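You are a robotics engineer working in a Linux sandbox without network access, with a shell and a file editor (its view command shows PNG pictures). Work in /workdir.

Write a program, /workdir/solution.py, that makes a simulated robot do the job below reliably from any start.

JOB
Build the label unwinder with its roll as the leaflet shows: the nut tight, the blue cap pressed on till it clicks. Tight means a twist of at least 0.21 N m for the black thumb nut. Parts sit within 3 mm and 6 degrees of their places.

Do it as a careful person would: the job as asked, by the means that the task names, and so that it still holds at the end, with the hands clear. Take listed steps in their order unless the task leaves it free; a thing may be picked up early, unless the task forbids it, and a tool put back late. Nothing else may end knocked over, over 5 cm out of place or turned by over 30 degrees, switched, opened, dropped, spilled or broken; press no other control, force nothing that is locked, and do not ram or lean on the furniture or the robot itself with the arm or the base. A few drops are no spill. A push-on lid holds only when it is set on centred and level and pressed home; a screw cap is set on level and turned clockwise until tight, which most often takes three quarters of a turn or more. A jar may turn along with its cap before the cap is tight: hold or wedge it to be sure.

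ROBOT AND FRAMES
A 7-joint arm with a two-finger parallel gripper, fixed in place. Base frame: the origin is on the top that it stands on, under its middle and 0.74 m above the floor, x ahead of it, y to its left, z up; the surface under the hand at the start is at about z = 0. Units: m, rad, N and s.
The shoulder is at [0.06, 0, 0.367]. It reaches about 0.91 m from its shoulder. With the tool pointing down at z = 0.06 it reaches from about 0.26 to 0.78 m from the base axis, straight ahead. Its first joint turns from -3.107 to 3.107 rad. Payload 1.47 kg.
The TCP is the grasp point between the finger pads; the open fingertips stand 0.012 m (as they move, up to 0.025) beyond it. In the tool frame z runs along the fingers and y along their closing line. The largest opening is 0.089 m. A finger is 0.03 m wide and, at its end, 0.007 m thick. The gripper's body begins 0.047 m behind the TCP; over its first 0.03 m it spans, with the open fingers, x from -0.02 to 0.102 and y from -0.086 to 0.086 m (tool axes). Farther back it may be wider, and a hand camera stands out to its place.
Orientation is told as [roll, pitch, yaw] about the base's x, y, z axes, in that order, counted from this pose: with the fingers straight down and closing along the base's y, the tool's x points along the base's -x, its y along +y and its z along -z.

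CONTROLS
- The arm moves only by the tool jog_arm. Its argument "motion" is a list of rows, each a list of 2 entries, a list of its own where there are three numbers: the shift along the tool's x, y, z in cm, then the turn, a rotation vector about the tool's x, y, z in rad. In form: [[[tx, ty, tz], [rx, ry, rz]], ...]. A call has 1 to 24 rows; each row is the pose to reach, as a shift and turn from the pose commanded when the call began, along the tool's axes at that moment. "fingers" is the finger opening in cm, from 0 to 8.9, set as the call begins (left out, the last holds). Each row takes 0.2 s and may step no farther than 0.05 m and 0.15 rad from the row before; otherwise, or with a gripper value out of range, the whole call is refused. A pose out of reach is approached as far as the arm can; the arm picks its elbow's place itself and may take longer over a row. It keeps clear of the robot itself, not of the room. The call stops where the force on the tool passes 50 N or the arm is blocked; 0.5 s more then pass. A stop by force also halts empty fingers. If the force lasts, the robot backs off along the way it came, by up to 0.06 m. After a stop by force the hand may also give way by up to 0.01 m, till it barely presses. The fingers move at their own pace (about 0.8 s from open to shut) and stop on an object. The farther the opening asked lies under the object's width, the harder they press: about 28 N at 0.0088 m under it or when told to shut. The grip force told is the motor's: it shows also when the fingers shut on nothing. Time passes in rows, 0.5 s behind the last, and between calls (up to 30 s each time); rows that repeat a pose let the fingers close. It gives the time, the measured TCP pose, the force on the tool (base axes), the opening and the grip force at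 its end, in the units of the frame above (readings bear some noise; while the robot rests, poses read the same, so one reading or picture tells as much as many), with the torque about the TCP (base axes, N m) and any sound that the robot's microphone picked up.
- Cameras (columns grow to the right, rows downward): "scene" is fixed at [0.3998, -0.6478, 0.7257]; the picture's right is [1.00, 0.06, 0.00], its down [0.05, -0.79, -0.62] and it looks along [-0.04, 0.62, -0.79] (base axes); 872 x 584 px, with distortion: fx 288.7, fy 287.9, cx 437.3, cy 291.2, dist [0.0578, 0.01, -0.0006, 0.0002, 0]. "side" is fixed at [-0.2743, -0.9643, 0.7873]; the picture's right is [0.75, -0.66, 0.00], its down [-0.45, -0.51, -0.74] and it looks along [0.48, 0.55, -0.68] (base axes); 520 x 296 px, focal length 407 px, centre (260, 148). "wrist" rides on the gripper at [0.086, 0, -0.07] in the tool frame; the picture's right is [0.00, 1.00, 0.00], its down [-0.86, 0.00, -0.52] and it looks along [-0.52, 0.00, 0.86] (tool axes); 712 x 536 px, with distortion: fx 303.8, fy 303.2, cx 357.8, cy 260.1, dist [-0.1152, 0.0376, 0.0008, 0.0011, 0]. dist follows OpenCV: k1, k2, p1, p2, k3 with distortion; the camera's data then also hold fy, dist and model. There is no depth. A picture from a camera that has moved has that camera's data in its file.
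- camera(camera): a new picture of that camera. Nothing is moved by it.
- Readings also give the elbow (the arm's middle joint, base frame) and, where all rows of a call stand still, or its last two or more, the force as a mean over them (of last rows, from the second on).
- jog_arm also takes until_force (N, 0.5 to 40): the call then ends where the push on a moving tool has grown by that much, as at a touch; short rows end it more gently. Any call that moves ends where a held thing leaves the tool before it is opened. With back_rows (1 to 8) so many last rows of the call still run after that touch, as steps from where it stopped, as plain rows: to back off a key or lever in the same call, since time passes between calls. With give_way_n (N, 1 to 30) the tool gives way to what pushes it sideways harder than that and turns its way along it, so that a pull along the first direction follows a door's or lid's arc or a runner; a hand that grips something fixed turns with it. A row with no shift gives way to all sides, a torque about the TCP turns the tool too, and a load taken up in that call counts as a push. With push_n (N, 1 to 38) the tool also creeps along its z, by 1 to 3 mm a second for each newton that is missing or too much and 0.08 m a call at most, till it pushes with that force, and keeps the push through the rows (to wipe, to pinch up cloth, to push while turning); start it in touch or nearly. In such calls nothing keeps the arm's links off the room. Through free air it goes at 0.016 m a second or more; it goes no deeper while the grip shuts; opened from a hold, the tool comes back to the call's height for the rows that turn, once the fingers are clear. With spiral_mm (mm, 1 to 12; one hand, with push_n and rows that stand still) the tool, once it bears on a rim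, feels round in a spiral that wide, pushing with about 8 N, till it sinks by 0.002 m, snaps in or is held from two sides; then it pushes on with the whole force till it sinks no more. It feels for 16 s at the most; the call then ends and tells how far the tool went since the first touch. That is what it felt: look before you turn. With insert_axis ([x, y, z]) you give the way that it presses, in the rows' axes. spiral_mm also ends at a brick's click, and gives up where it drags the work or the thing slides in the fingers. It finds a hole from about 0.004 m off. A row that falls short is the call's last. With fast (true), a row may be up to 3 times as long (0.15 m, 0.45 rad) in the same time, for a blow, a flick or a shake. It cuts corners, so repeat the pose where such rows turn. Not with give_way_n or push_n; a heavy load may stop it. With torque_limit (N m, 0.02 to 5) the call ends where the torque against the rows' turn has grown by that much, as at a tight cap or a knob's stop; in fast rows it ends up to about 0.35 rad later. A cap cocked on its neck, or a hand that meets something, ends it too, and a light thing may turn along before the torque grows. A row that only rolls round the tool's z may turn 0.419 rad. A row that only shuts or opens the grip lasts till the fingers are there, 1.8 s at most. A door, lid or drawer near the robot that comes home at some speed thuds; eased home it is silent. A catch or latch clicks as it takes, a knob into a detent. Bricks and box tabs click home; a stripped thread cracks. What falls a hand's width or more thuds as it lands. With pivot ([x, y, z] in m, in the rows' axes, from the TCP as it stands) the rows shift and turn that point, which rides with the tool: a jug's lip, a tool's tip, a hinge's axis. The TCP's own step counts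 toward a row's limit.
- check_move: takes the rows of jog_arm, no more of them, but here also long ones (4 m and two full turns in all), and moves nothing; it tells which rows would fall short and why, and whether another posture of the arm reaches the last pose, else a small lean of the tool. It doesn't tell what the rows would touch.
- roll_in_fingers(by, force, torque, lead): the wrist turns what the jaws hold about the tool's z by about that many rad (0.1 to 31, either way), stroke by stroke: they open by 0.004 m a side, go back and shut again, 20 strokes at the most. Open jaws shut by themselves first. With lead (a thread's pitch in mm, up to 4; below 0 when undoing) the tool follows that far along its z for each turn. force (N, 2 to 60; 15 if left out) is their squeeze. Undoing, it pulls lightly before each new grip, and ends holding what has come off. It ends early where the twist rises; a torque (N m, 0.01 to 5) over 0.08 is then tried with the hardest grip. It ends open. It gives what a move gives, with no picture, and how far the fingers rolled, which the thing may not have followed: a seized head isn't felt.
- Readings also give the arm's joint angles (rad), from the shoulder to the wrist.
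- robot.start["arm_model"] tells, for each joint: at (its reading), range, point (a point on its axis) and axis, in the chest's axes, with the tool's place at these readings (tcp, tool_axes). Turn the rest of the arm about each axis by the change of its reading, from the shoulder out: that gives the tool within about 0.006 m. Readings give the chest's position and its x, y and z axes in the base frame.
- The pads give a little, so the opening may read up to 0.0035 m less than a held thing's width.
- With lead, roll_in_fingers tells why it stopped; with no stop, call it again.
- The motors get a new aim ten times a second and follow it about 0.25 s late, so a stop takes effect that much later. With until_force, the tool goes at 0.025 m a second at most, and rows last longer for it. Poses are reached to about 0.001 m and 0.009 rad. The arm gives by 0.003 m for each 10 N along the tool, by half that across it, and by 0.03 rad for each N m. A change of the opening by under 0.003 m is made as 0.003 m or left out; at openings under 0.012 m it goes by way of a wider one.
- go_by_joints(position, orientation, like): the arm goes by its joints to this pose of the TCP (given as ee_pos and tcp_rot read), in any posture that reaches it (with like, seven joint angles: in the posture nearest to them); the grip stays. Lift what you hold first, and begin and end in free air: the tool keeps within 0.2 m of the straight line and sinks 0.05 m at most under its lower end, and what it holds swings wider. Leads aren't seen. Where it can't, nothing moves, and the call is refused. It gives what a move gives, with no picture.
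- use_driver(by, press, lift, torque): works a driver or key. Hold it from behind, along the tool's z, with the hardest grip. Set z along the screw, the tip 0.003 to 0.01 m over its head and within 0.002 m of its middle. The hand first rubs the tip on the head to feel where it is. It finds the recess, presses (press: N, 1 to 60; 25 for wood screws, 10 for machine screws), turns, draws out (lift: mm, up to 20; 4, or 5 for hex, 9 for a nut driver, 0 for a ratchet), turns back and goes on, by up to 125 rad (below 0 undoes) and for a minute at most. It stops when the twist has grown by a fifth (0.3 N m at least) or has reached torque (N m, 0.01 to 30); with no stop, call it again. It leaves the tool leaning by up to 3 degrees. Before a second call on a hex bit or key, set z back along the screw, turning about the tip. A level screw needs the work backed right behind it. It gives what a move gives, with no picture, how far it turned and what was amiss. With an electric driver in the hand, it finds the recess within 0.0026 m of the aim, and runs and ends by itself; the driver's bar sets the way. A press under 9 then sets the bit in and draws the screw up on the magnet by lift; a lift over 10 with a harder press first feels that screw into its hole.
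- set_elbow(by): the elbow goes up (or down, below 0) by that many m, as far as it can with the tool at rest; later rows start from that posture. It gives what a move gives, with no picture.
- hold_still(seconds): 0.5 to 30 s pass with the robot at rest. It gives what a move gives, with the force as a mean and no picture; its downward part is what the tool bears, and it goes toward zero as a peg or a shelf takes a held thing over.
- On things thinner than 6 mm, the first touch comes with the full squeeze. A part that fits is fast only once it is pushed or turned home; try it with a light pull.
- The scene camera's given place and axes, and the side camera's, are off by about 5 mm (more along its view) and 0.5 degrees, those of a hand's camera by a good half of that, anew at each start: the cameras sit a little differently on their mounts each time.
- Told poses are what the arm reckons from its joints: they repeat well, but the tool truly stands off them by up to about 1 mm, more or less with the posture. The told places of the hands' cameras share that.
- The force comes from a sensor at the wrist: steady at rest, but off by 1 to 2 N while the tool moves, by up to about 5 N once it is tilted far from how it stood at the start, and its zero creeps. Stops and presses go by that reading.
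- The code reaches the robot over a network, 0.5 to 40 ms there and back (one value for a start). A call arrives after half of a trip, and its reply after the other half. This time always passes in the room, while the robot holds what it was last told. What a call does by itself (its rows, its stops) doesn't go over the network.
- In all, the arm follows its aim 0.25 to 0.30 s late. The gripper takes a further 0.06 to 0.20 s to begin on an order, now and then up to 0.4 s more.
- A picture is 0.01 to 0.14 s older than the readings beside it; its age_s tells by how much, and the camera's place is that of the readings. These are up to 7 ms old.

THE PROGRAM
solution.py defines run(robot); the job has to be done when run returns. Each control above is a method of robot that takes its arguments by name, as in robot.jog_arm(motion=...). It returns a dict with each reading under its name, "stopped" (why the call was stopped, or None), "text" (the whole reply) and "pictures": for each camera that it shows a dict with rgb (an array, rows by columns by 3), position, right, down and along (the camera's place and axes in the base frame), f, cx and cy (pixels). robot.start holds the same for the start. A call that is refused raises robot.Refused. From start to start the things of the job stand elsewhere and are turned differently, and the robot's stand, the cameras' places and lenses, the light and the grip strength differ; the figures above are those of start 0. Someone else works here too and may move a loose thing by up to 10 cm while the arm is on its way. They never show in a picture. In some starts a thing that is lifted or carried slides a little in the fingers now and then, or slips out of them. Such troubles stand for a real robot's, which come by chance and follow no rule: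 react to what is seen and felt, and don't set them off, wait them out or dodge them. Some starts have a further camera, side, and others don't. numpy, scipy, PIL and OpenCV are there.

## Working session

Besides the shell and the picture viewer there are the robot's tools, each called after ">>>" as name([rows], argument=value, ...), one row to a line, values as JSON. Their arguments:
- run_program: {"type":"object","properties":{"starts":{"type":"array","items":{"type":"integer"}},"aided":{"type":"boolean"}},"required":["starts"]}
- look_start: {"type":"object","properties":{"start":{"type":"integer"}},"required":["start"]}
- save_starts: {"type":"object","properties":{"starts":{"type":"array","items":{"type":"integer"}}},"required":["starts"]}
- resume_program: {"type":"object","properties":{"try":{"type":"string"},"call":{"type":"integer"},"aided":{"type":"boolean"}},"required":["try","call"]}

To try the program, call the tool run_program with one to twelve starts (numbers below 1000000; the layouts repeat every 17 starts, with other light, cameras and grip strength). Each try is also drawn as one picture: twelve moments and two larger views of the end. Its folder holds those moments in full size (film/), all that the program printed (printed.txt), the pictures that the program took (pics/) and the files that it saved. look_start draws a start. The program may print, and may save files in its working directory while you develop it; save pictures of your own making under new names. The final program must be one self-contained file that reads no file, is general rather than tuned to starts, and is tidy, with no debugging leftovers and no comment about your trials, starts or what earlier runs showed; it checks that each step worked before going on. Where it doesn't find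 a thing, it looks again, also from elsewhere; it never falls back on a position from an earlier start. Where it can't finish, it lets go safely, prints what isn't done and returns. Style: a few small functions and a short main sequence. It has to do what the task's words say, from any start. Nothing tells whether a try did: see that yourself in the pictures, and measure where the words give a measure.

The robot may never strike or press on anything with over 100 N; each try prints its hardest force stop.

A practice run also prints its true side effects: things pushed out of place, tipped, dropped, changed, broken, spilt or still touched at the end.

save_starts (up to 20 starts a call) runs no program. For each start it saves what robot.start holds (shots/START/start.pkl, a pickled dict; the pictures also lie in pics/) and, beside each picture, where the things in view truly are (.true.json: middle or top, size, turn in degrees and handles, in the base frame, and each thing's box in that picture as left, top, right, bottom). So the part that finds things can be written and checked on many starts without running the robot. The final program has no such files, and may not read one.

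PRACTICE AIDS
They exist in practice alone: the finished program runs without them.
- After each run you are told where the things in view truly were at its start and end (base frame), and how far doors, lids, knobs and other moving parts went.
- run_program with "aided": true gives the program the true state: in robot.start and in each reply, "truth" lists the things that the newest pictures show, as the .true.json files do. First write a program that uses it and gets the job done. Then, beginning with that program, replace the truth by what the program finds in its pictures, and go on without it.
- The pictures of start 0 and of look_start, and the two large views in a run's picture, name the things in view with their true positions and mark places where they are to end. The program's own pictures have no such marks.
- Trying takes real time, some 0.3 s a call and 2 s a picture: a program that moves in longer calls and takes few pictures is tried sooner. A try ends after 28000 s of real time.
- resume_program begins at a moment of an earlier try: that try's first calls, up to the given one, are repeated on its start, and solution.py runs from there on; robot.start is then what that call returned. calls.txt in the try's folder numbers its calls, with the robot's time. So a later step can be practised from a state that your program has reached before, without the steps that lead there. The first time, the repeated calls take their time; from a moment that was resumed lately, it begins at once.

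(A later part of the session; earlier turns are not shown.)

View /tmp/r11.png

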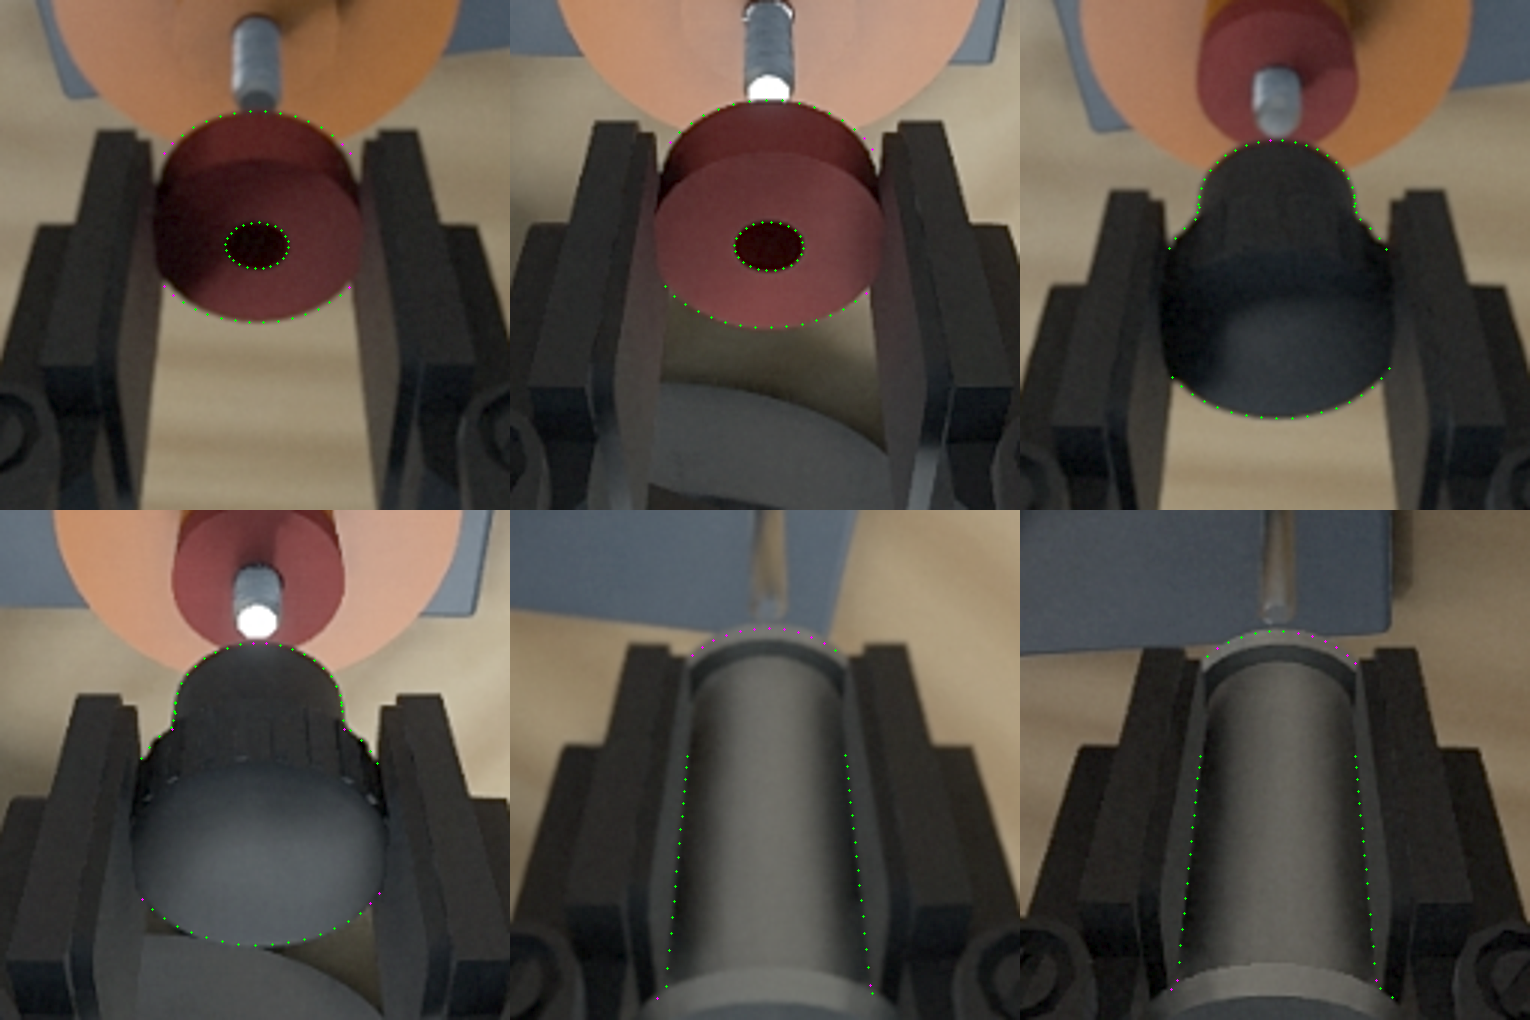

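```bash
cd /workdir; ls; wc -l src/*; cat src/a_head.py src/b_vision.py
```

```text
__pycache__
dev
lg
lk
mk
pics
runs
shots
solution.py
src
src_v1
src_v2
src_v3
src_v4
src_v5
src_v6
src_v7
start0
  200 src/a_head.py
  190 src/b_vision.py
  138 src/c_fit.py
  195 src/d_arm.py
  263 src/e_bench.py
  483 src/f_job.py
 1469 total
"""Builds the label unwinder: bush, platter, roll, flange, brake ring and thumb nut go on the
tall spindle, guide spool and end cap on the short post.

Parts are found by colour and footprint, measured by fitting their outlines to the hand camera's
pictures, and threaded on under force control. Every step is checked and tried again if it failed.
Lengths are in m; a pose is a 4 x 4 matrix in the robot's base frame.
"""
from contextlib import suppress
from dataclasses import dataclass
from functools import lru_cache, partial
from itertools import product
from typing import NamedTuple

import cv2
import numpy as np
from scipy import ndimage
from scipy.spatial.transform import Rotation


class Trouble(Exception):
    """A step did not work."""


class Refusal(Trouble):
    """The robot refused a call, and nothing moved."""


# ---------------------------------------------------------------- the things of the job

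@dataclass(frozen=True)
class Post:
    offset: float       # from the plate's middle, along its length
    radius: float
    top: float


@dataclass(frozen=True)
class Part:
    name: str
    colour: str
    shape: tuple        # coaxial cylinders (radius, from, to), from the part's foot up
    bores: tuple        # radius of the hole in its foot and in its top
    width: float        # across, where the fingers take it
    tips: float         # height of the fingertips over its foot when it is held
    post: Post
    seat: float         # height of its foot over the bench when it is in place
    squeeze: float = 0.01   # how far under its width the fingers are told to go

    @property
    def radius(self):
        return max(r for r, _, _ in self.shape)

    @property
    def height(self):
        return self.shape[-1][2]

    @property
    def reversible(self):
        return self.shape[0][0] == self.shape[-1][0] and self.bores[0] == self.bores[1]


PLATE = np.array([0.2, 0.12, 0.014])
PLATE_ROUNDING = 0.003
SPINDLE = Post(-0.035, 0.004, 0.110)
SHORT_POST = Post(0.075, 0.003, 0.085)
POSTS = (SPINDLE, SHORT_POST)
COLLAR = (0.008, 0.014, 0.022)

BUSH = Part("green bush", "green", ((0.012, 0, 0.012),), (0.0042, 0.0042), 0.024, 0.002, SPINDLE, 0.014)
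PLATTER = Part("grey platter", "light", ((0.0455, 0, 0.0025), (0.012, 0.0025, 0.027)),
               (0.0042, 0.0042), 0.024, 0.0055, SPINDLE, 0.026)
ROLL = Part("label roll", "light", ((0.0293, 0, 0.040),), (0.014, 0.014), 0.058, 0.018, SPINDLE, 0.029, 0.007)
FLANGE = Part("orange flange", "orange", ((0.012, 0, 0.008), (0.04, 0.008, 0.012), (0.015, 0.012, 0.026)),
              (0.0042, 0.0042), 0.030, 0.0145, SPINDLE, 0.0617)
RING = Part("red brake ring", "red", ((0.015, 0, 0.010),), (0.0042, 0.0042), 0.030, 0.002, SPINDLE, 0.0877, 0.007)
NUT = Part("black thumb nut", "dark", ((0.0118, 0, 0.018), (0.0158, 0.018, 0.0275), (0.013, 0.0275, 0.029)),
           (0.004, 0), 0.031, 0.008, SPINDLE, 0.0972)
SPOOL = Part("guide spool", "light", ((0.013, 0, 0.003), (0.010, 0.003, 0.049), (0.013, 0.049, 0.052)),
             (0.0032, 0.0032), 0.020, 0.005, SHORT_POST, 0.022)
CAP = Part("blue end cap", "blue", ((0.009, 0, 0.014), (0.0055, 0.014, 0.017)),
           (0.003, 0), 0.018, 0.003, SHORT_POST, 0.075)
PARTS = (BUSH, PLATTER, ROLL, FLANGE, RING, NUT, SPOOL, CAP)
TIGHT = 0.21        # N m
TRIES = 6           # for each part


# ---------------------------------------------------------------- geometry

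UP = np.array([0.0, 0.0, 1.0])
TOOL_DOWN = np.diag([-1.0, 1.0, -1.0])


def make_pose(position, axes=np.eye(3)):
    pose = np.eye(4)
    pose[:3, :3], pose[:3, 3] = axes, position
    return pose


def turn(vector):
    return Rotation.from_rotvec(vector).as_matrix()


def apply(pose, points):
    return np.asarray(points) @ pose[:3, :3].T + pose[:3, 3]


def shifted(pose, by):
    return make_pose(pose[:3, 3] + by, pose[:3, :3])


def tool_pose(position, yaw, lean=0.0):
    """Fingers down, turned by yaw; a positive lean lowers the camera's side."""
    return make_pose(position, turn(yaw * UP) @ turn([0, -lean, 0]) @ TOOL_DOWN)


def tilted(position, heading, tilt):
    """A part's pose with its axis tipped towards a heading."""
    return make_pose(position, turn(heading * UP) @ turn([0, tilt, 0]))


def end_for_end(pose, part):
    return pose @ tilted(part.height * UP, 0, np.pi)


def tipping(axis):
    """The least turn that brings the vertical on to an axis."""
    return Rotation.align_vectors([axis], [UP])[0].as_matrix()


def wrap(angle):
    return (angle + np.pi) % (2 * np.pi) - np.pi


def circle(radius, z, count):
    angle = np.linspace(0, 2 * np.pi, count, endpoint=False)
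    return np.c_[radius * np.cos(angle), radius * np.sin(angle), np.full(count, z)]


def fingertip_reach(opening):
    """How far the fingertips stand beyond the TCP; they swing on links."""
    return float(np.interp(opening, [0, 0.018, 0.031, 0.045, 0.058, 0.07, 0.089],
                           [0.0246, 0.0253, 0.025, 0.0238, 0.0218, 0.0188, 0.0125]))


def finger_boxes(opening):
    """Boxes (low corner, high corner) in the tool frame that hold the fingers and their links."""
    y, z = opening / 2, fingertip_reach(opening)
    one_side = (([-0.015, y, z - 0.02], [0.015, y + 0.008, z]),
                ([-0.016, y, z - 0.045], [0.016, y + 0.018, z - 0.02]),
                ([-0.02, y + 0.002, z - 0.058], [0.02, y + 0.03, z - 0.04]),
                ([-0.02, 0.02, -0.07], [0.02, max(y + 0.042, 0.062), z - 0.055]))
    return [np.array(box) * [1, side, 1] for box in one_side for side in (1, -1)]


def yaw_of(pose):
    return np.arctan2(-pose[0, 1], pose[1, 1])


def turn_between(start, goal):
    """The rotation vector, in the base frame, from one pose's axes to another's."""
    return Rotation.from_matrix(goal[:3, :3] @ start[:3, :3].T).as_rotvec()


def apart(one, other):
    """How far two poses differ, with turns counted at a hand's length."""
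    return max(np.linalg.norm((one - other)[:3, 3]), 0.07 * np.linalg.norm(turn_between(one, other)))


def wrist_of(pose):
    return pose[:3, 3] - 0.2 * pose[:3, 2]


def lean_of(pose):
    return np.arctan2(-pose[2, 0], -pose[2, 2])


def raised(pose, height):
    """A tool pose drawn back to a height, half upwards and half along the fingers."""
    way = UP - pose[:3, 2]
    return shifted(pose, way * (height - pose[2, 3]) / way[2])


def box_points(box, spacing):
    """Points all over a box, which is given by two opposite corners."""
    ticks = [np.linspace(a, b, int(abs(b - a) / spacing) + 2) for a, b in np.transpose(box)]
    return np.array(list(product(*ticks)))


def box_distance(points, low, high):
    return np.maximum(low - points, points - high).max(-1)


def shape_distance(shape, points):
    """How far points lie outside a stack of cylinders; negative inside."""
    across, z = np.hypot(points[..., 0], points[..., 1]), points[..., 2]
    return np.min([np.maximum(across - r, np.maximum(low - z, z - high)) for r, low, high in shape], 0)


def shape_points(shape):
    return np.vstack([circle(r, z, 16) for r, low, high in shape for z in (low, high)])


# ---------------------------------------------------------------- pictures

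MOUNT_SPREAD = np.array([0.003, 0.003, 0.003, 0.005, 0.005, 0.005])
FEATURES = np.array([[1, 0, -1], [-1, 2, -1], [1 / 3, 1 / 3, 1 / 3]], np.float32)
EDGE = 1.5              # the least step in colour per pixel that counts as an edge


def colour_features(rgb):
    """Warmth, greenness and brightness of each pixel, as logarithms."""
    return np.log(cv2.GaussianBlur(rgb.astype(np.float32), (0, 0), 0.8) + 4) @ FEATURES.T


def wood_in(features, expected=None):
    """The features of the bench's wood: the common colour near the expected one, or else the warmest common one."""
    lit = features[features[..., 2] > min(3.3, np.median(features[..., 2]))]
    wood = np.median(lit[np.argsort(-lit[:, 0])[len(lit) // 25:len(lit) // 8]], 0) if expected is None else expected
    for _ in range(2):
        near = lit[np.abs(lit[:, :2] - wood[:2]).max(1) < 0.2]
        wood = np.median(near, 0) if len(near) > 2000 else wood
    return wood


def colour_masks(relative):
    """The pixels of each colour, told from their features relative to the wood's."""
    warm, green, bright = np.moveaxis(relative, 2, 0)
    neutral = (warm < -0.24) & (warm > -1.05) & (np.abs(green + 0.08) < 0.28)
    ground = (warm > -0.24) & (warm < 0.36) & (np.abs(green) < 0.2)
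    nearby = partial(ndimage.uniform_filter, size=61)
    shade = nearby(np.minimum(bright, 0) * ground) / (nearby(1.0 * ground) + 0.05)
    return {"ground": ground,
            "green": green > 0.4,
            "red": (green < -0.38) & (warm > -0.08),
            "orange": ((warm > 0.36) | (warm > 0.1) & (green < -0.2)) & (green > -0.62),
            "blue": (warm < -0.95) & (green > -0.6) & (green < 0.4),
            "light": neutral & (bright > shade - 0.45),
            "dark": neutral & (bright < -0.35),
            "plate": neutral & (warm < -0.45) & (bright < 0.15)}


def camera_pose(picture):
    axes = np.column_stack([picture[k] for k in ("right", "down", "along")])
    return make_pose(picture["position"], Rotation.from_matrix(axes).as_matrix())


class View:
    """A picture with its camera. The hand camera rides on a seat on the tool; mount holds that seat's small errors."""

    def __init__(self, picture, tool=None, opening=None, seat=None, mount=np.zeros(6), wood=None):
        self.told = camera_pose(picture) if tool is None else tool @ seat
        self.focal = np.array([picture["f"], picture.get("fy", picture["f"])])
        self.centre = np.array([picture["cx"], picture["cy"]])
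        self.dist = picture.get("dist", np.zeros(5))
        self.mount, self.tool, self.opening = mount, tool, opening
        self.image = cv2.GaussianBlur(picture["rgb"].astype(np.float32), (0, 0), 0.7)
        features = colour_features(picture["rgb"])
        self.wood = wood_in(features, wood)
        self.masks = colour_masks(features - self.wood)
        self.masks["picture"] = np.ones(self.image.shape[:2], bool)
        self.masks["seen"] = self.masks["picture"] if tool is None else ~self.hand_mask()

    @property
    def pose(self):
        return self.told @ make_pose(self.mount[:3], turn(self.mount[3:]))

    def project(self, points):
        local = apply(np.linalg.inv(self.pose), points)
        x, y = (local[..., k] / np.maximum(local[..., 2], 1e-4) for k in (0, 1))
        k1, k2, p1, p2, k3 = self.dist
        r2 = np.minimum(x * x + y * y, 4)
        radial = 1 + r2 * (k1 + r2 * (k2 + r2 * k3))
        bent = np.stack([x * radial + 2 * p1 * x * y + p2 * (r2 + 2 * x * x),
                         y * radial + 2 * p2 * x * y + p1 * (r2 + 2 * y * y)], -1)
        return np.where(local[..., 2:] > 0.01, bent * self.focal + self.centre, -1e3)

    def hull_mask(self, point_sets, grow=0):
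        """The pixels covered by some convex bodies, each given by points."""
        mask = np.zeros(self.image.shape[:2], np.uint8)
        for points in point_sets:
            pixels = self.project(points)
            if np.abs(pixels).max() < 5e3 and pixels.min() > -1e3:
                cv2.fillConvexPoly(mask, cv2.convexHull(np.round(pixels).astype(np.int32)), 1)
        return cv2.dilate(mask, np.ones((2 * grow + 1,) * 2, np.uint8)) > 0

    def hand_mask(self):
        corners = [apply(self.tool, list(product(*box.T))) for box in finger_boxes(self.opening)]
        mask = self.hull_mask(corners, grow=9)
        mask[int(0.86 * len(mask)):] = True
        return mask

    def shows(self, points):
        """Which points lie in the picture and not behind the hand."""
        pixels = self.project(points)
        if self.tool is None:
            return self.sample("seen", pixels)
        local = apply(np.linalg.inv(self.tool), points)
        between = (np.abs(local[..., 1]) < self.opening / 2 - 0.0005) & (local[..., 2] > -0.02)
        return self.sample("seen", pixels) | between & self.sample("picture", pixels)

    def sample(self, mask, pixels):
        """A mask's values at some pixels; False outside the picture."""
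        mask = self.masks[mask] if isinstance(mask, str) else mask
        column, row = np.moveaxis(np.round(np.clip(pixels, -9, 1e4)).astype(int), -1, 0)
        inside = (column >= 0) & (column < mask.shape[1]) & (row >= 0) & (row < mask.shape[0])
        return inside & mask[row * inside, column * inside]


# ---------------------------------------------------------------- finding things on the bench

CELL = 0.003


class Floor:
    """A square of the bench seen from above, put together from several views; ground gives its height."""

    def __init__(self, views, middle, half, ground=None):
        steps = np.arange(-half, half, CELL)
        self.cells = np.stack(np.meshgrid(middle[0] + steps, middle[1] + steps, [0.0], indexing="ij"), -1)[:, :, 0]
        if ground:
            self.cells[..., 2] = ground(self.cells)
        self.views, self.pixels = views, {}

    def at(self, view, mask, z):
        key = (view, round(z / 0.006))
        if key not in self.pixels:
            self.pixels[key] = view.project(self.cells + 0.006 * key[1] * UP).astype(np.float32)
        return view.sample(mask, self.pixels[key])

    def evidence(self, colour, low, high):
        """Per cell: the share of views where that span of heights has the colour, and where the ground shows."""
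        seen, full, clear = np.zeros((3, *self.cells.shape[:2]), np.float32)
        for view in self.views:
            both = self.at(view, "seen", low) & self.at(view, "seen", high)
            seen += both
            full += both & self.at(view, colour, low) & self.at(view, colour, high)
            clear += both & (self.at(view, "ground", low) | self.at(view, "ground", high))
        return full / np.maximum(seen, 1), np.minimum(1, 1.5 * clear / np.maximum(seen, 1))

    def best(self, colour, low, high, footprints, taken=False, refuted=()):
        """Score, place and index of the footprint that is best filled with the colour and ringed by ground.

        Cells that are taken count as ground, and places near those that were refuted are left out.
        """
        full, clear = self.evidence(colour, low, high)
        full, clear = np.where(taken, 0, full), np.where(taken, 1, clear)
        untried = np.all([np.linalg.norm((self.cells - place)[..., :2], axis=2) > 0.025 for place in refuted], 0)
        found = []
        for index, depth in enumerate(footprints):
            inner, ring = (k.astype(np.float32) for k in (depth > 0.001, (depth < -0.002) & (depth > -0.008)))
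            filled, ringed = (cv2.filter2D(shares, -1, kernel / kernel.sum(), borderType=cv2.BORDER_CONSTANT)
                              for shares, kernel in ((full, inner), (clear, ring)))
            score = cv2.GaussianBlur(filled * ringed, (0, 0), 0.6) * untried
            cell = np.unravel_index(score.argmax(), score.shape)
            found.append((float(score[cell]), self.cells[cell], index))
        return max(found, key=lambda f: f[0])


def kernel_cells(half):
    steps = CELL * np.arange(-int(half / CELL) - 4, int(half / CELL) + 5)
    return np.stack(np.meshgrid(steps, steps, indexing="ij"), -1)


def disc(radius):
    """A footprint: how deep inside it each cell lies."""
    return radius - np.linalg.norm(kernel_cells(radius), axis=-1)


def rectangle(size, yaw):
    local = kernel_cells(np.hypot(*size) / 2) @ turn(yaw * UP)[:2, :2]
    return (np.array(size) / 2 - np.abs(local)).min(-1)


def spot_standing(floor, part, taken, refuted=()):
    """Score and rough place of a part that stands on the ground."""
    widest = [c for c in part.shape if c[0] == part.radius]
    return floor.best(part.colour, widest[0][1], widest[-1][2], [disc(part.radius)], taken, refuted)[:2]


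def spot_lying(floor, part, taken, refuted=()):
    footprints = [rectangle((part.height, 2 * part.radius), yaw) for yaw in np.arange(0, np.pi, np.pi / 8)]
    return floor.best(part.colour, part.radius, part.radius, footprints, taken, refuted)[:2]


def spot_plate(floor, refuted=()):
    """Score and rough pose of the base plate, up to half a turn."""
    yaws = np.arange(0, np.pi, np.pi / 45)
    footprints = [rectangle(PLATE[:2], yaw) for yaw in yaws]
    score, place, index = floor.best("plate", 0.008, PLATE[2], footprints, refuted=refuted)
    return score, tilted(place, yaws[index], 0)
```

```bash
cd /workdir; cat src/f_job.py
```

```text
# ---------------------------------------------------------------- looking

ON_BENCH = (0.01, 0.01, 0, 0, 0, 0.05)
FALLEN = (0.01, 0.01, 0.001, 0, 0, 0.05)
LEVEL = (0.005, 0.005, 0, 0, 0, 0.3)
ANYHOW = (0.005, 0.005, 0.005, 0.3, 0.3, 0.3)


def look_around(arm, middle, twists, aside=0.0):
    views = []
    for twist in twists if arm.twist_of(arm.pose) > 0 else twists[::-1]:
        position = middle + aside * arm.twisted(middle, twist)[:3, 1]
        arm.travel(arm.twisted(arm.within_reach(position), twist))
        views.append(arm.look())
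    return views


def look_towards(arm, middle, place):
    """Views from three poses round a middle, each facing a place."""
    twists, views = (2, 0, -2), []
    for twist in twists if arm.twist_of(arm.pose) > 0 else twists[::-1]:
        position = arm.within_reach(middle + 0.06 * arm.twisted(middle, twist)[:3, 0])
        facing = tool_pose(position, np.arctan2(place[1] - position[1], place[0] - position[0]))
        arm.travel(arm.twisted(position, np.clip(arm.twist_of(facing), -2.6, 2.6)))
        views.append(arm.look())
    return views


def first_guess(arm):
    """Where to look for the plate: where the fixed camera shows it, or else under the hand."""
    score, plate = spot_plate(Floor([View(arm.robot.start["pictures"]["scene"])], arm.column, 0.95))
    return plate if score > 0.5 else arm.pose


def find_plate(arm, plate):
    """The plate's pose, up to half a turn, and views from high over it; it is sought all round if a guess is wrong."""
    refuted = []
    for _ in range(6):
        middle = plate[:2, 3]
        views = look_around(arm, np.r_[middle, CLEAR_HEIGHT], (2.4, 0.8, -0.8, -2.4), 0.08)
        _, rough = spot_plate(Floor(views, middle, 0.3))
        plate, fit = fit_outline(views, plate_outline, rough, ON_BENCH, 10, calibrate=True)
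        if fit < 0.55:
            arm.mount[:] = 0
            refuted.append(rough[:3, 3])
            _, plate = spot_plate(Floor([*views, arm.look_from_afar()], arm.column, 0.95), refuted)
        elif np.linalg.norm(plate[:2, 3] - middle) < 0.06:
            return plate, views
    raise Trouble("the unwinder base is nowhere to be seen")


def survey(arm, bench):
    """Looks all round from above the plate; measures it and the camera's seat, finds the parts and maps the rest."""
    plate, views = find_plate(arm, bench.plate)
    views += look_around(arm, np.r_[plate[:2, 3], TRAVEL_HEIGHT], (1.8, 0, -1.8))
    plate, _ = fit_outline(views, plate_outline, plate, ON_BENCH, 6, calibrate=True)
    posts = partial(base_outline, bench.stacks(with_posts=True))
    bench.plate = max((plate, plate @ tilted([0, 0, 0], np.pi, 0)),
                      key=lambda pose: fit_outline(views, posts, pose, (0.0005, 0.0005, 0, 0, 0, 0), 2)[1])
    if arm.held is None:
        bench.loose, floor = {}, Floor(views, plate[:2, 3], 0.62)
        for part in sorted((part for part in PARTS if part not in bench.mounted), key=lambda p: -p.radius):
            find_standing(floor, bench, part)
    bench.map_room(views)


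def find_standing(floor, bench, part):
    """Notes a part at the likeliest place where its outline fits, if there is one."""
    taken, refuted = bench.taken(floor), []
    for _ in range(5):
        _, place = spot_standing(floor, part, taken, refuted)
        pose, fit = fit_part(floor.views, part, make_pose(place), ON_BENCH, 4)
        if fit > 0.52:
            bench.loose[part] = pose
            return
        refuted.append(place)


def measure_plate(view, bench, hidden=None):
    """Follows small shifts of the base; tells whether it is still about where it was."""
    outline = partial(base_outline, bench.stacks())
    plate, fit = fit_outline([view], outline, bench.plate, (0.002, 0.002, 0, 0, 0, 0.005), 5, hidden)
    if fit > 0.5:
        bench.plate = plate
    return fit > 0.5


def colour_share(views, part, pose, scale=0.8, shifts=np.zeros(3)):
    """How much of a part, scaled about its middle, has its colour in the pictures; one value for each shift."""
    points = apply(pose, scale * shape_points(part.shape) + (1 - scale) / 2 * part.height * UP) + shifts[..., None, :]
    shown = np.array([view.shows(points) for view in views])
    found = shown & [view.sample(part.colour, view.project(points)) for view in views]
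    return found.sum((0, -1)) / np.maximum(shown.sum((0, -1)), 8)


def fit_part(views, part, guess, spread, reach):
    pose, fit = fit_outline(views, partial(part_outline, part), guess, spread, reach)
    return pose, fit if colour_share(views, part, pose) > 0.3 else 0


def best_fit(views, part, guesses, spread, *reaches):
    return max((fit_part(views, part, guess, spread, reach) for guess in guesses for reach in reaches),
               key=lambda found: found[1])


def measure_part(view, bench, part):
    """Measures a loose part anew; one that stands may have been moved, one that lies may point the other way."""
    guesses = [bench.loose.pop(part)]
    upright = guesses[0][2, 2]
    if np.allclose(guesses[0][2], [0, 0, 1, 0]):
        floor = Floor([view], guesses[0][:2, 3], 0.16)
        guesses.append(make_pose(spot_standing(floor, part, bench.taken(floor))[1]))
    place, fit = best_fit([view], part, guesses, ON_BENCH if upright > 0.99 else FALLEN, 8, 3)
    if abs(upright) < 0.1 and not part.reversible:
        other, other_fit = best_fit([view], part, [end_for_end(place, part)], FALLEN, 8, 3)
        if other_fit > fit + 0.04:
            place, fit = other, other_fit
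    if fit < 0.5:
        raise Trouble("it is not where it was seen")
    bench.loose[part] = place


def measure_in_hand(arm, view, part):
    """Follows the held part where it has slid or swung in the fingers."""
    pad, best, held = apply(view.tool, (fingertip_reach(arm.width) - 0.008) * UP), 0.4, view.tool @ arm.held
    for swing, slide in product((0, 0.2, -0.2, 0.45, -0.45), (0, -0.004, -0.008, -0.012, 0.005, 0.01)):
        spin = turn(swing * view.tool[:3, 1])
        guess = make_pose(pad - spin @ pad + slide * UP, spin) @ held
        spread = (0.0007, 0.0004, 0.002, 0, 0.01 + abs(swing), 0)
        pose, fit = fit_outline([view], partial(part_outline, part), guess, spread, 4, axes=view.tool[:3, :3])
        if fit > best + 0.1 + 0.1 * bool(swing):
            best, arm.held = fit, np.linalg.inv(view.tool) @ pose
        if best > 0.8:
            break


def find_on_post(views, bench, part):
    """A part's pose on its post, or None if it is not seen there."""
    fits = []
    for z in np.arange(part.seat, part.post.top + 0.004, 0.005):
        pose, fit = fit_part(views, part, bench.on_post(part.post, z), (0.0007, 0.0007, 0.002, 0, 0, 0), 3)
        fits.append((fit, pose[2, 3]))
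        if fit > 0.75:
            break
    fit, z = max(fits)
    return bench.on_post(part.post, z) if fit > 0.5 else None


# ---------------------------------------------------------------- searching for a lost part

def plate_pixels(view, bench, part):
    """The pixels that show the plate rather than a part on it; the plate's shadows are bluer than a black part."""
    plate, *bodies = bench.hulls()
    region = view.hull_mask([plate], grow=1)
    bare = region & ~view.hull_mask(bodies) & view.masks["seen"]
    if not bare.any():
        return bare
    ratios = np.log((view.image + 4) / (np.median(view.image[bare], 0) + 4))
    warm, _, bright = np.moveaxis(ratios @ FEATURES.T, 2, 0)
    return region & (warm - 0.15 * bright < 0.09 if part.colour == "dark" else np.abs(ratios).max(2) < 0.3)


def look_closely(arm, bench, part, place):
    """Views of a place from three sides, in which the base counts as ground."""
    views = look_towards(arm, np.r_[bench.in_the_open(place), TRAVEL_HEIGHT], place)
    for view in views:
        view.masks[part.colour] &= ~plate_pixels(view, bench, part)
        view.masks["ground"] |= view.hull_mask(bench.hulls(), grow=3) & ~view.masks[part.colour]
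    return views


def spot_anyhow(views, bench, part, middle, half, refuted=()):
    """Score and rough place of a part that stands or lies on the bench or on the base."""
    floor = Floor(views, middle, half, bench.ground)
    taken = bench.taken(floor)
    return max((spot(floor, part, taken, refuted) for spot in (spot_standing, spot_lying)), key=lambda found: found[0])


def resting(pose, part, height):
    return shifted(pose, (height - apply(pose, shape_points(part.shape))[:, 2].min()) * UP)


def centred(views, part, guess):
    """A guess slid to where it best covers the part's colour, and how well it does."""
    shifts = part.radius * box_points([[-0.6, -0.6, 0], [0.6, 0.6, 0]], 0.16)[::2]
    cover = colour_share(views, part, guess, 0.85, shifts) - 0.5 * colour_share(views, part, guess, 1.3, shifts)
    return shifted(guess, shifts[cover.argmax()]), cover.max()


def measure_anyhow(views, bench, part, near):
    """The pose of a part that lies in any way near a place, and how sure outline and colour make it."""
    score, place = spot_anyhow(views, bench, part, near, 0.04 + part.radius)
    guesses = [resting(tilted(place, heading, tilt) @ make_pose(-part.height / 2 * UP), part, place[2])
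               for tilt in np.pi / 6 * np.arange(4 if part.reversible else 7)
               for heading in np.linspace(0, 2 * np.pi, 1 + int(15 * np.sin(tilt)), endpoint=False)]
    squarely = [guess for guess in guesses if abs(guess[2, 2] - round(guess[2, 2])) < 0.01]
    level = best_fit(views, part, squarely, LEVEL, 6)
    ranked = sorted((centred(views, part, guess) for guess in guesses), key=lambda found: -found[1])
    rough, _ = best_fit(views, part, [guess for guess, _ in ranked[:16]], ANYHOW, 8)
    aslant = best_fit(views, part, [rough], ANYHOW, 8, 3)
    pose, fit = aslant if aslant[1] > level[1] + 0.1 else level
    if part.reversible and pose[2, 2] < 0:
        pose = end_for_end(pose, part)
    if pose[2, 2] > 0.99:
        pose = make_pose(pose[:3, 3])
    points = apply(pose, shape_points(part.shape))
    gap = np.minimum(points[:, 2], bench.distance(points)).min()
    return shifted(pose, -gap * UP), 0.6 * fit + 0.4 * score if abs(gap) < 0.006 else 0


def search(arm, bench, part):
    """A lost part's pose: it is looked for near the hand, on its post, and then all over the bench."""
    arm.open(WIDEST)
    here, refuted, doubtful = arm.pose[:3, 3], [], []
    tour = bench.plate[:3, 3] + np.vstack([np.zeros(3), circle(0.3, 0, 5)])
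    for middle in [here, *sorted(tour, key=lambda place: np.linalg.norm(place - here))]:
        views = look_closely(arm, bench, part, middle)
        pose = find_on_post(views, bench, part) if np.linalg.norm((middle - bench.plate[:3, 3])[:2]) < 0.2 else None
        if pose is not None:
            return pose
        for _ in range(3):
            score, place = spot_anyhow(views, bench, part, middle, 0.3, refuted)
            if score < 0.3:
                break
            near = np.linalg.norm((place - middle)[:2]) < 0.08
            pose, sure = measure_anyhow(views if near else look_closely(arm, bench, part, place), bench, part, place)
            if sure > 0.66:
                return pose
            if bench.room_distance(apply(pose, [part.height / 2 * UP]))[0] > 0:
                doubtful.append((pose, sure))
            refuted.append(place)
    pose, sure = max(doubtful, key=lambda found: found[1], default=(None, 0))
    if sure < 0.55:
        survey(arm, bench)
        raise Trouble("it is nowhere to be seen")
    return pose


# ---------------------------------------------------------------- handling

def pick(arm, bench, part):
    """Closes the fingers on a loose part, following it if it is moved meanwhile."""
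    for _ in range(4):
        place, grip = bench.loose[part], plan_grip(arm, bench, part)
        arm.travel(raised(grip.tool, TRAVEL_HEIGHT))
        arm.open(grip.width + GAP)
        for gap in (0.04, 0):
            measure_part(arm.look(), bench, part)
            tool = bench.loose[part] @ np.linalg.inv(place) @ grip.tool
            if apart(tool, grip.tool) > 0.008:
                break
            approach(arm, bench, tool, gap)
        else:
            return close_on(arm, part, bench.loose.pop(part), grip.width)
    raise Trouble("it does not stay where it is")


def approach(arm, bench, tool, gap):
    """Comes down to a gap over a grip; a grip where the hand meets something is avoided from then on."""
    try:
        arm.lower(raised(tool, min(tool[2, 3] + gap, TRAVEL_HEIGHT)))
    except Trouble:
        bench.blocked.append(tool)
        raise


def close_on(arm, part, place, width):
    arm.grip(width if place[2, 2] > 0.8 else min(width, *(2 * r for r, _, _ in part.shape)), part.squeeze)
    arm.held = np.linalg.inv(arm.pose) @ place
    arm.held[1, 3] -= apply(arm.held, part.height / 2 * UP)[1]


def lift(arm):
    """Lifts the held part gently; tells whether it came free."""
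    return arm.glide(shifted(arm.aim, 0.012 * UP), step=0.006, until_force=7)


def let_go(arm):
    arm.open(arm.width + GAP)
    arm.rise()


def set_down(arm, bench, part):
    """Puts the held part on an empty place; tells its pose if it is sure to stand there."""
    arm.rise()
    measure_in_hand(arm, arm.look(), part)
    tool = plan_set_down(arm, bench, part)
    arm.travel(raised(tool, tool[2, 3] + 0.025))
    arm.glide(shifted(tool, -0.001 * UP), step=0.002, until_force=4)
    place, gently = arm.pose @ arm.held, abs(lean_of(tool)) < 0.7
    let_go(arm)
    return make_pose([*place[:2, 3], 0]) if gently and place[2, 2] > 0.99 else None


def fetch(arm, bench, part):
    """Takes a part so that it stands in line with the fingers; stands it up or moves it nearer first if need be."""
    for _ in range(5):
        pick(arm, bench, part)
        lift(arm)
        if arm.held[2, 2] < -0.995:
            return
        place = set_down(arm, bench, part)
        bench.loose[part] = search(arm, bench, part) if place is None else place
    raise Trouble("it cannot be taken upright")


def over_post(arm, bench, part, heading, gap):
    """The tool's pose that holds the part upright at a gap over its post, the hand turned to a heading."""
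    axis = turn(heading * UP) @ TOOL_DOWN @ arm.held[:3, 2]
    axes = tipping(axis).T @ turn(heading * UP) @ TOOL_DOWN
    return make_pose(bench.on_post(part.post, part.post.top + gap)[:3, 3] - axes @ arm.held[:3, 3], axes)


def aim_at_post(arm, bench, part):
    """Holds the part upright just over its post, after a fresh look at both."""
    for _ in range(3):
        grips = [Grip(0.4 * (pose[:3, 0] @ bench.plate[:3, 0]) ** 2,
                      over_post(arm, bench, part, yaw_of(pose), 0), arm.width)
                 for pose in around(arm, bench.on_post(part.post)[:3, 3])]
        arm.travel(shifted(best_grip(arm, bench, part, grips).tool, 0.022 * UP))
        view = arm.look()
        measure_in_hand(arm, view, part)
        if arm.held[2, 2] > -0.99:
            raise Trouble("it has swung in the fingers")
        if measure_plate(view, bench, [apply(view.tool @ arm.held, shape_points(part.shape))]):
            return arm.move(over_post(arm, bench, part, yaw_of(arm.aim), 0.012))
        survey(arm, bench)
    raise Trouble("the unwinder base is not where it was seen")


def slide_down(arm, part, foot, slack):
    """Lowers the held part along its post to a height, feeling for the way where it catches."""
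    def height():
        return (arm.pose @ arm.held)[2, 3]

    def press(down_to, step, force):
        way = height() - down_to
        return way < 0.001 or arm.glide(shifted(arm.aim, -way * UP), step, until_force=force)

    entered = max(foot, part.post.top - 0.006)
    if press(entered, 0.0015, 6):
        press(foot, 0.003, 6)
    for spiral in (True, True, False):
        if height() > foot + slack:
            press(foot, 0.0025, 9)
        if height() > foot + slack and spiral:
            arm.call("jog_arm", motion=[STILL] * 3, push_n=5, spiral_mm=2 if height() < entered else 4)
    if height() > foot + slack:
        raise Trouble("it does not go on to its post")


def tighten_nut(arm):
    """Screws the nut down, then measures the twist that it bears."""
    arm.held, arm.least_width = None, 0
    for _ in range(4):
        if "torque asked for" in arm.call("roll_in_fingers", by=12, force=15, torque=0.27, lead=1.25)["text"]:
            break
    rest = arm.state["torque"][2]
    arm.grip(NUT.width, NUT.squeeze)
    twists = [0.0]
    while max(twists) < 1.4 * TIGHT and len(twists) < 17:
        reading = arm.call("jog_arm", arm.aim @ tilted([0, 0, 0], 0.025, 0), motion=[[[0, 0, 0], [0, 0, 0.025]]])
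        twists.append(reading["torque"][2] - rest)
    print(f"The nut bears a twist of {max(twists):.2f} N m.")
    if max(twists) < 1.1 * TIGHT:
        raise Trouble("it is not tight")


def press_cap(arm):
    """Sets the cap on its post and presses till the click is heard; failing that, tries it with a light pull."""
    arm.glide(shifted(arm.aim, (CAP.seat + 0.005 - (arm.pose @ arm.held)[2, 3]) * UP), 0.0015, until_force=6)
    start = arm.pose
    for force in (25, 35):
        if "snap" in arm.call("jog_arm", motion=[STILL] * 3, push_n=force, spiral_mm=4)["text"]:
            return print("The cap has clicked.")
        if not arm.is_at(start, 0.016):
            raise Trouble("it has missed its post")
    if lift(arm):
        raise Trouble("it did not click")


def push_home(arm, part):
    if part is CAP:
        press_cap(arm)
    elif part is NUT:
        slide_down(arm, part, part.post.top - 0.0055, 0.003)
        tighten_nut(arm)
    else:
        palm_on_post = part.post.top - 0.042 - arm.held[2, 3]
        slide_down(arm, part, max(part.seat - 0.001, palm_on_post), 0.007)


def is_seated(bench, part):
    return bench.is_threaded(part) and bench.loose[part][2, 3] < part.seat + 0.003


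def put_on(arm, bench, part):
    """One try at bringing a part from wherever it is to its seat."""
    if part not in bench.loose:
        bench.loose[part] = search(arm, bench, part)
    if part not in (NUT, CAP) and is_seated(bench, part):
        return
    if bench.is_threaded(part):
        pick(arm, bench, part)
    else:
        fetch(arm, bench, part)
        aim_at_post(arm, bench, part)
    push_home(arm, part)
    let_go(arm)
    pose = find_on_post([arm.look()], bench, part)
    bench.loose[part] = search(arm, bench, part) if pose is None else pose
    if not is_seated(bench, part):
        raise Trouble("it is not on its seat")


def free_hand(arm, bench, part):
    """Sets down what the hand holds, unless that is fast on its post, and draws back."""
    with suppress(Trouble):
        if arm.held is not None and lift(arm):
            set_down(arm, bench, part)
    with suppress(Trouble):
        if arm.held is not None:
            arm.glide(shifted(arm.aim, -arm.height * UP), step=0.003, until_force=4)
    with suppress(Trouble):
        let_go(arm)


def drag_base(arm, bench, post):
    """Pulls the base towards easy reach by a bare post, with the fingers closing along the pull."""
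    handle = Part("post", "", post_shape(post), (0, 0), 2 * post.radius, max(0.026, post.top - 0.063), post, 0)
    shift = plan_drag(arm, bench)
    grips = [grip._replace(cost=grip.cost + 4 - 4 * (grip.tool[:3, 1] @ shift / np.linalg.norm(shift)) ** 2)
             for grip in top_grips(arm, handle, bench.on_post(post))]
    tool = best_grip(arm, bench, handle, grips).tool
    arm.travel(raised(tool, TRAVEL_HEIGHT))
    arm.open(handle.width + GAP)
    if measure_plate(arm.look(), bench):
        approach(arm, bench, tool, 0)
        arm.grip(handle.width, handle.squeeze)
        arm.glide(shifted(arm.aim, shift), step=0.008)
        bench.plate = shifted(bench.plate, shift)
        let_go(arm)


def bring_base_near(arm, bench):
    """Sees to it that both posts are in easy reach, as long as one of them is bare to pull by."""
    bare = [post for post in POSTS if all(part.post is not post for part in bench.mounted)]
    if bare and strain(arm, bench.plate) > 0:
        drag_base(arm, bench, min(bare, key=lambda post: post_strain(arm, bench.plate, post)))
        survey(arm, bench)
        if strain(arm, bench.plate) > 0:
            raise Trouble("the unwinder base is out of easy reach")


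def mount(arm, bench, part):
    for _ in range(TRIES):
        try:
            bring_base_near(arm, bench)
            put_on(arm, bench, part)
            bench.mounted[part] = bench.loose.pop(part)[2, 3]
            return
        except Trouble as why:
            print(f"Trouble with the {part.name}: {why}.")
            bench.loose.pop(part, None)
            free_hand(arm, bench, part)
    raise Trouble(f"the {part.name} could not be put on")


def run(robot):
    arm, bench = Arm(robot), Bench()
    try:
        bench.plate = first_guess(arm)
        survey(arm, bench)
        for part in PARTS:
            mount(arm, bench, part)
        print("The unwinder is built.")
    except Trouble as why:
        print(f"Stopped: {why}. Not done:", ", ".join(part.name for part in PARTS if part not in bench.mounted))
    with suppress(Trouble):
        arm.open(0.05)
        arm.move(shifted(arm.aim, (CLEAR_HEIGHT - arm.height) * UP))
```

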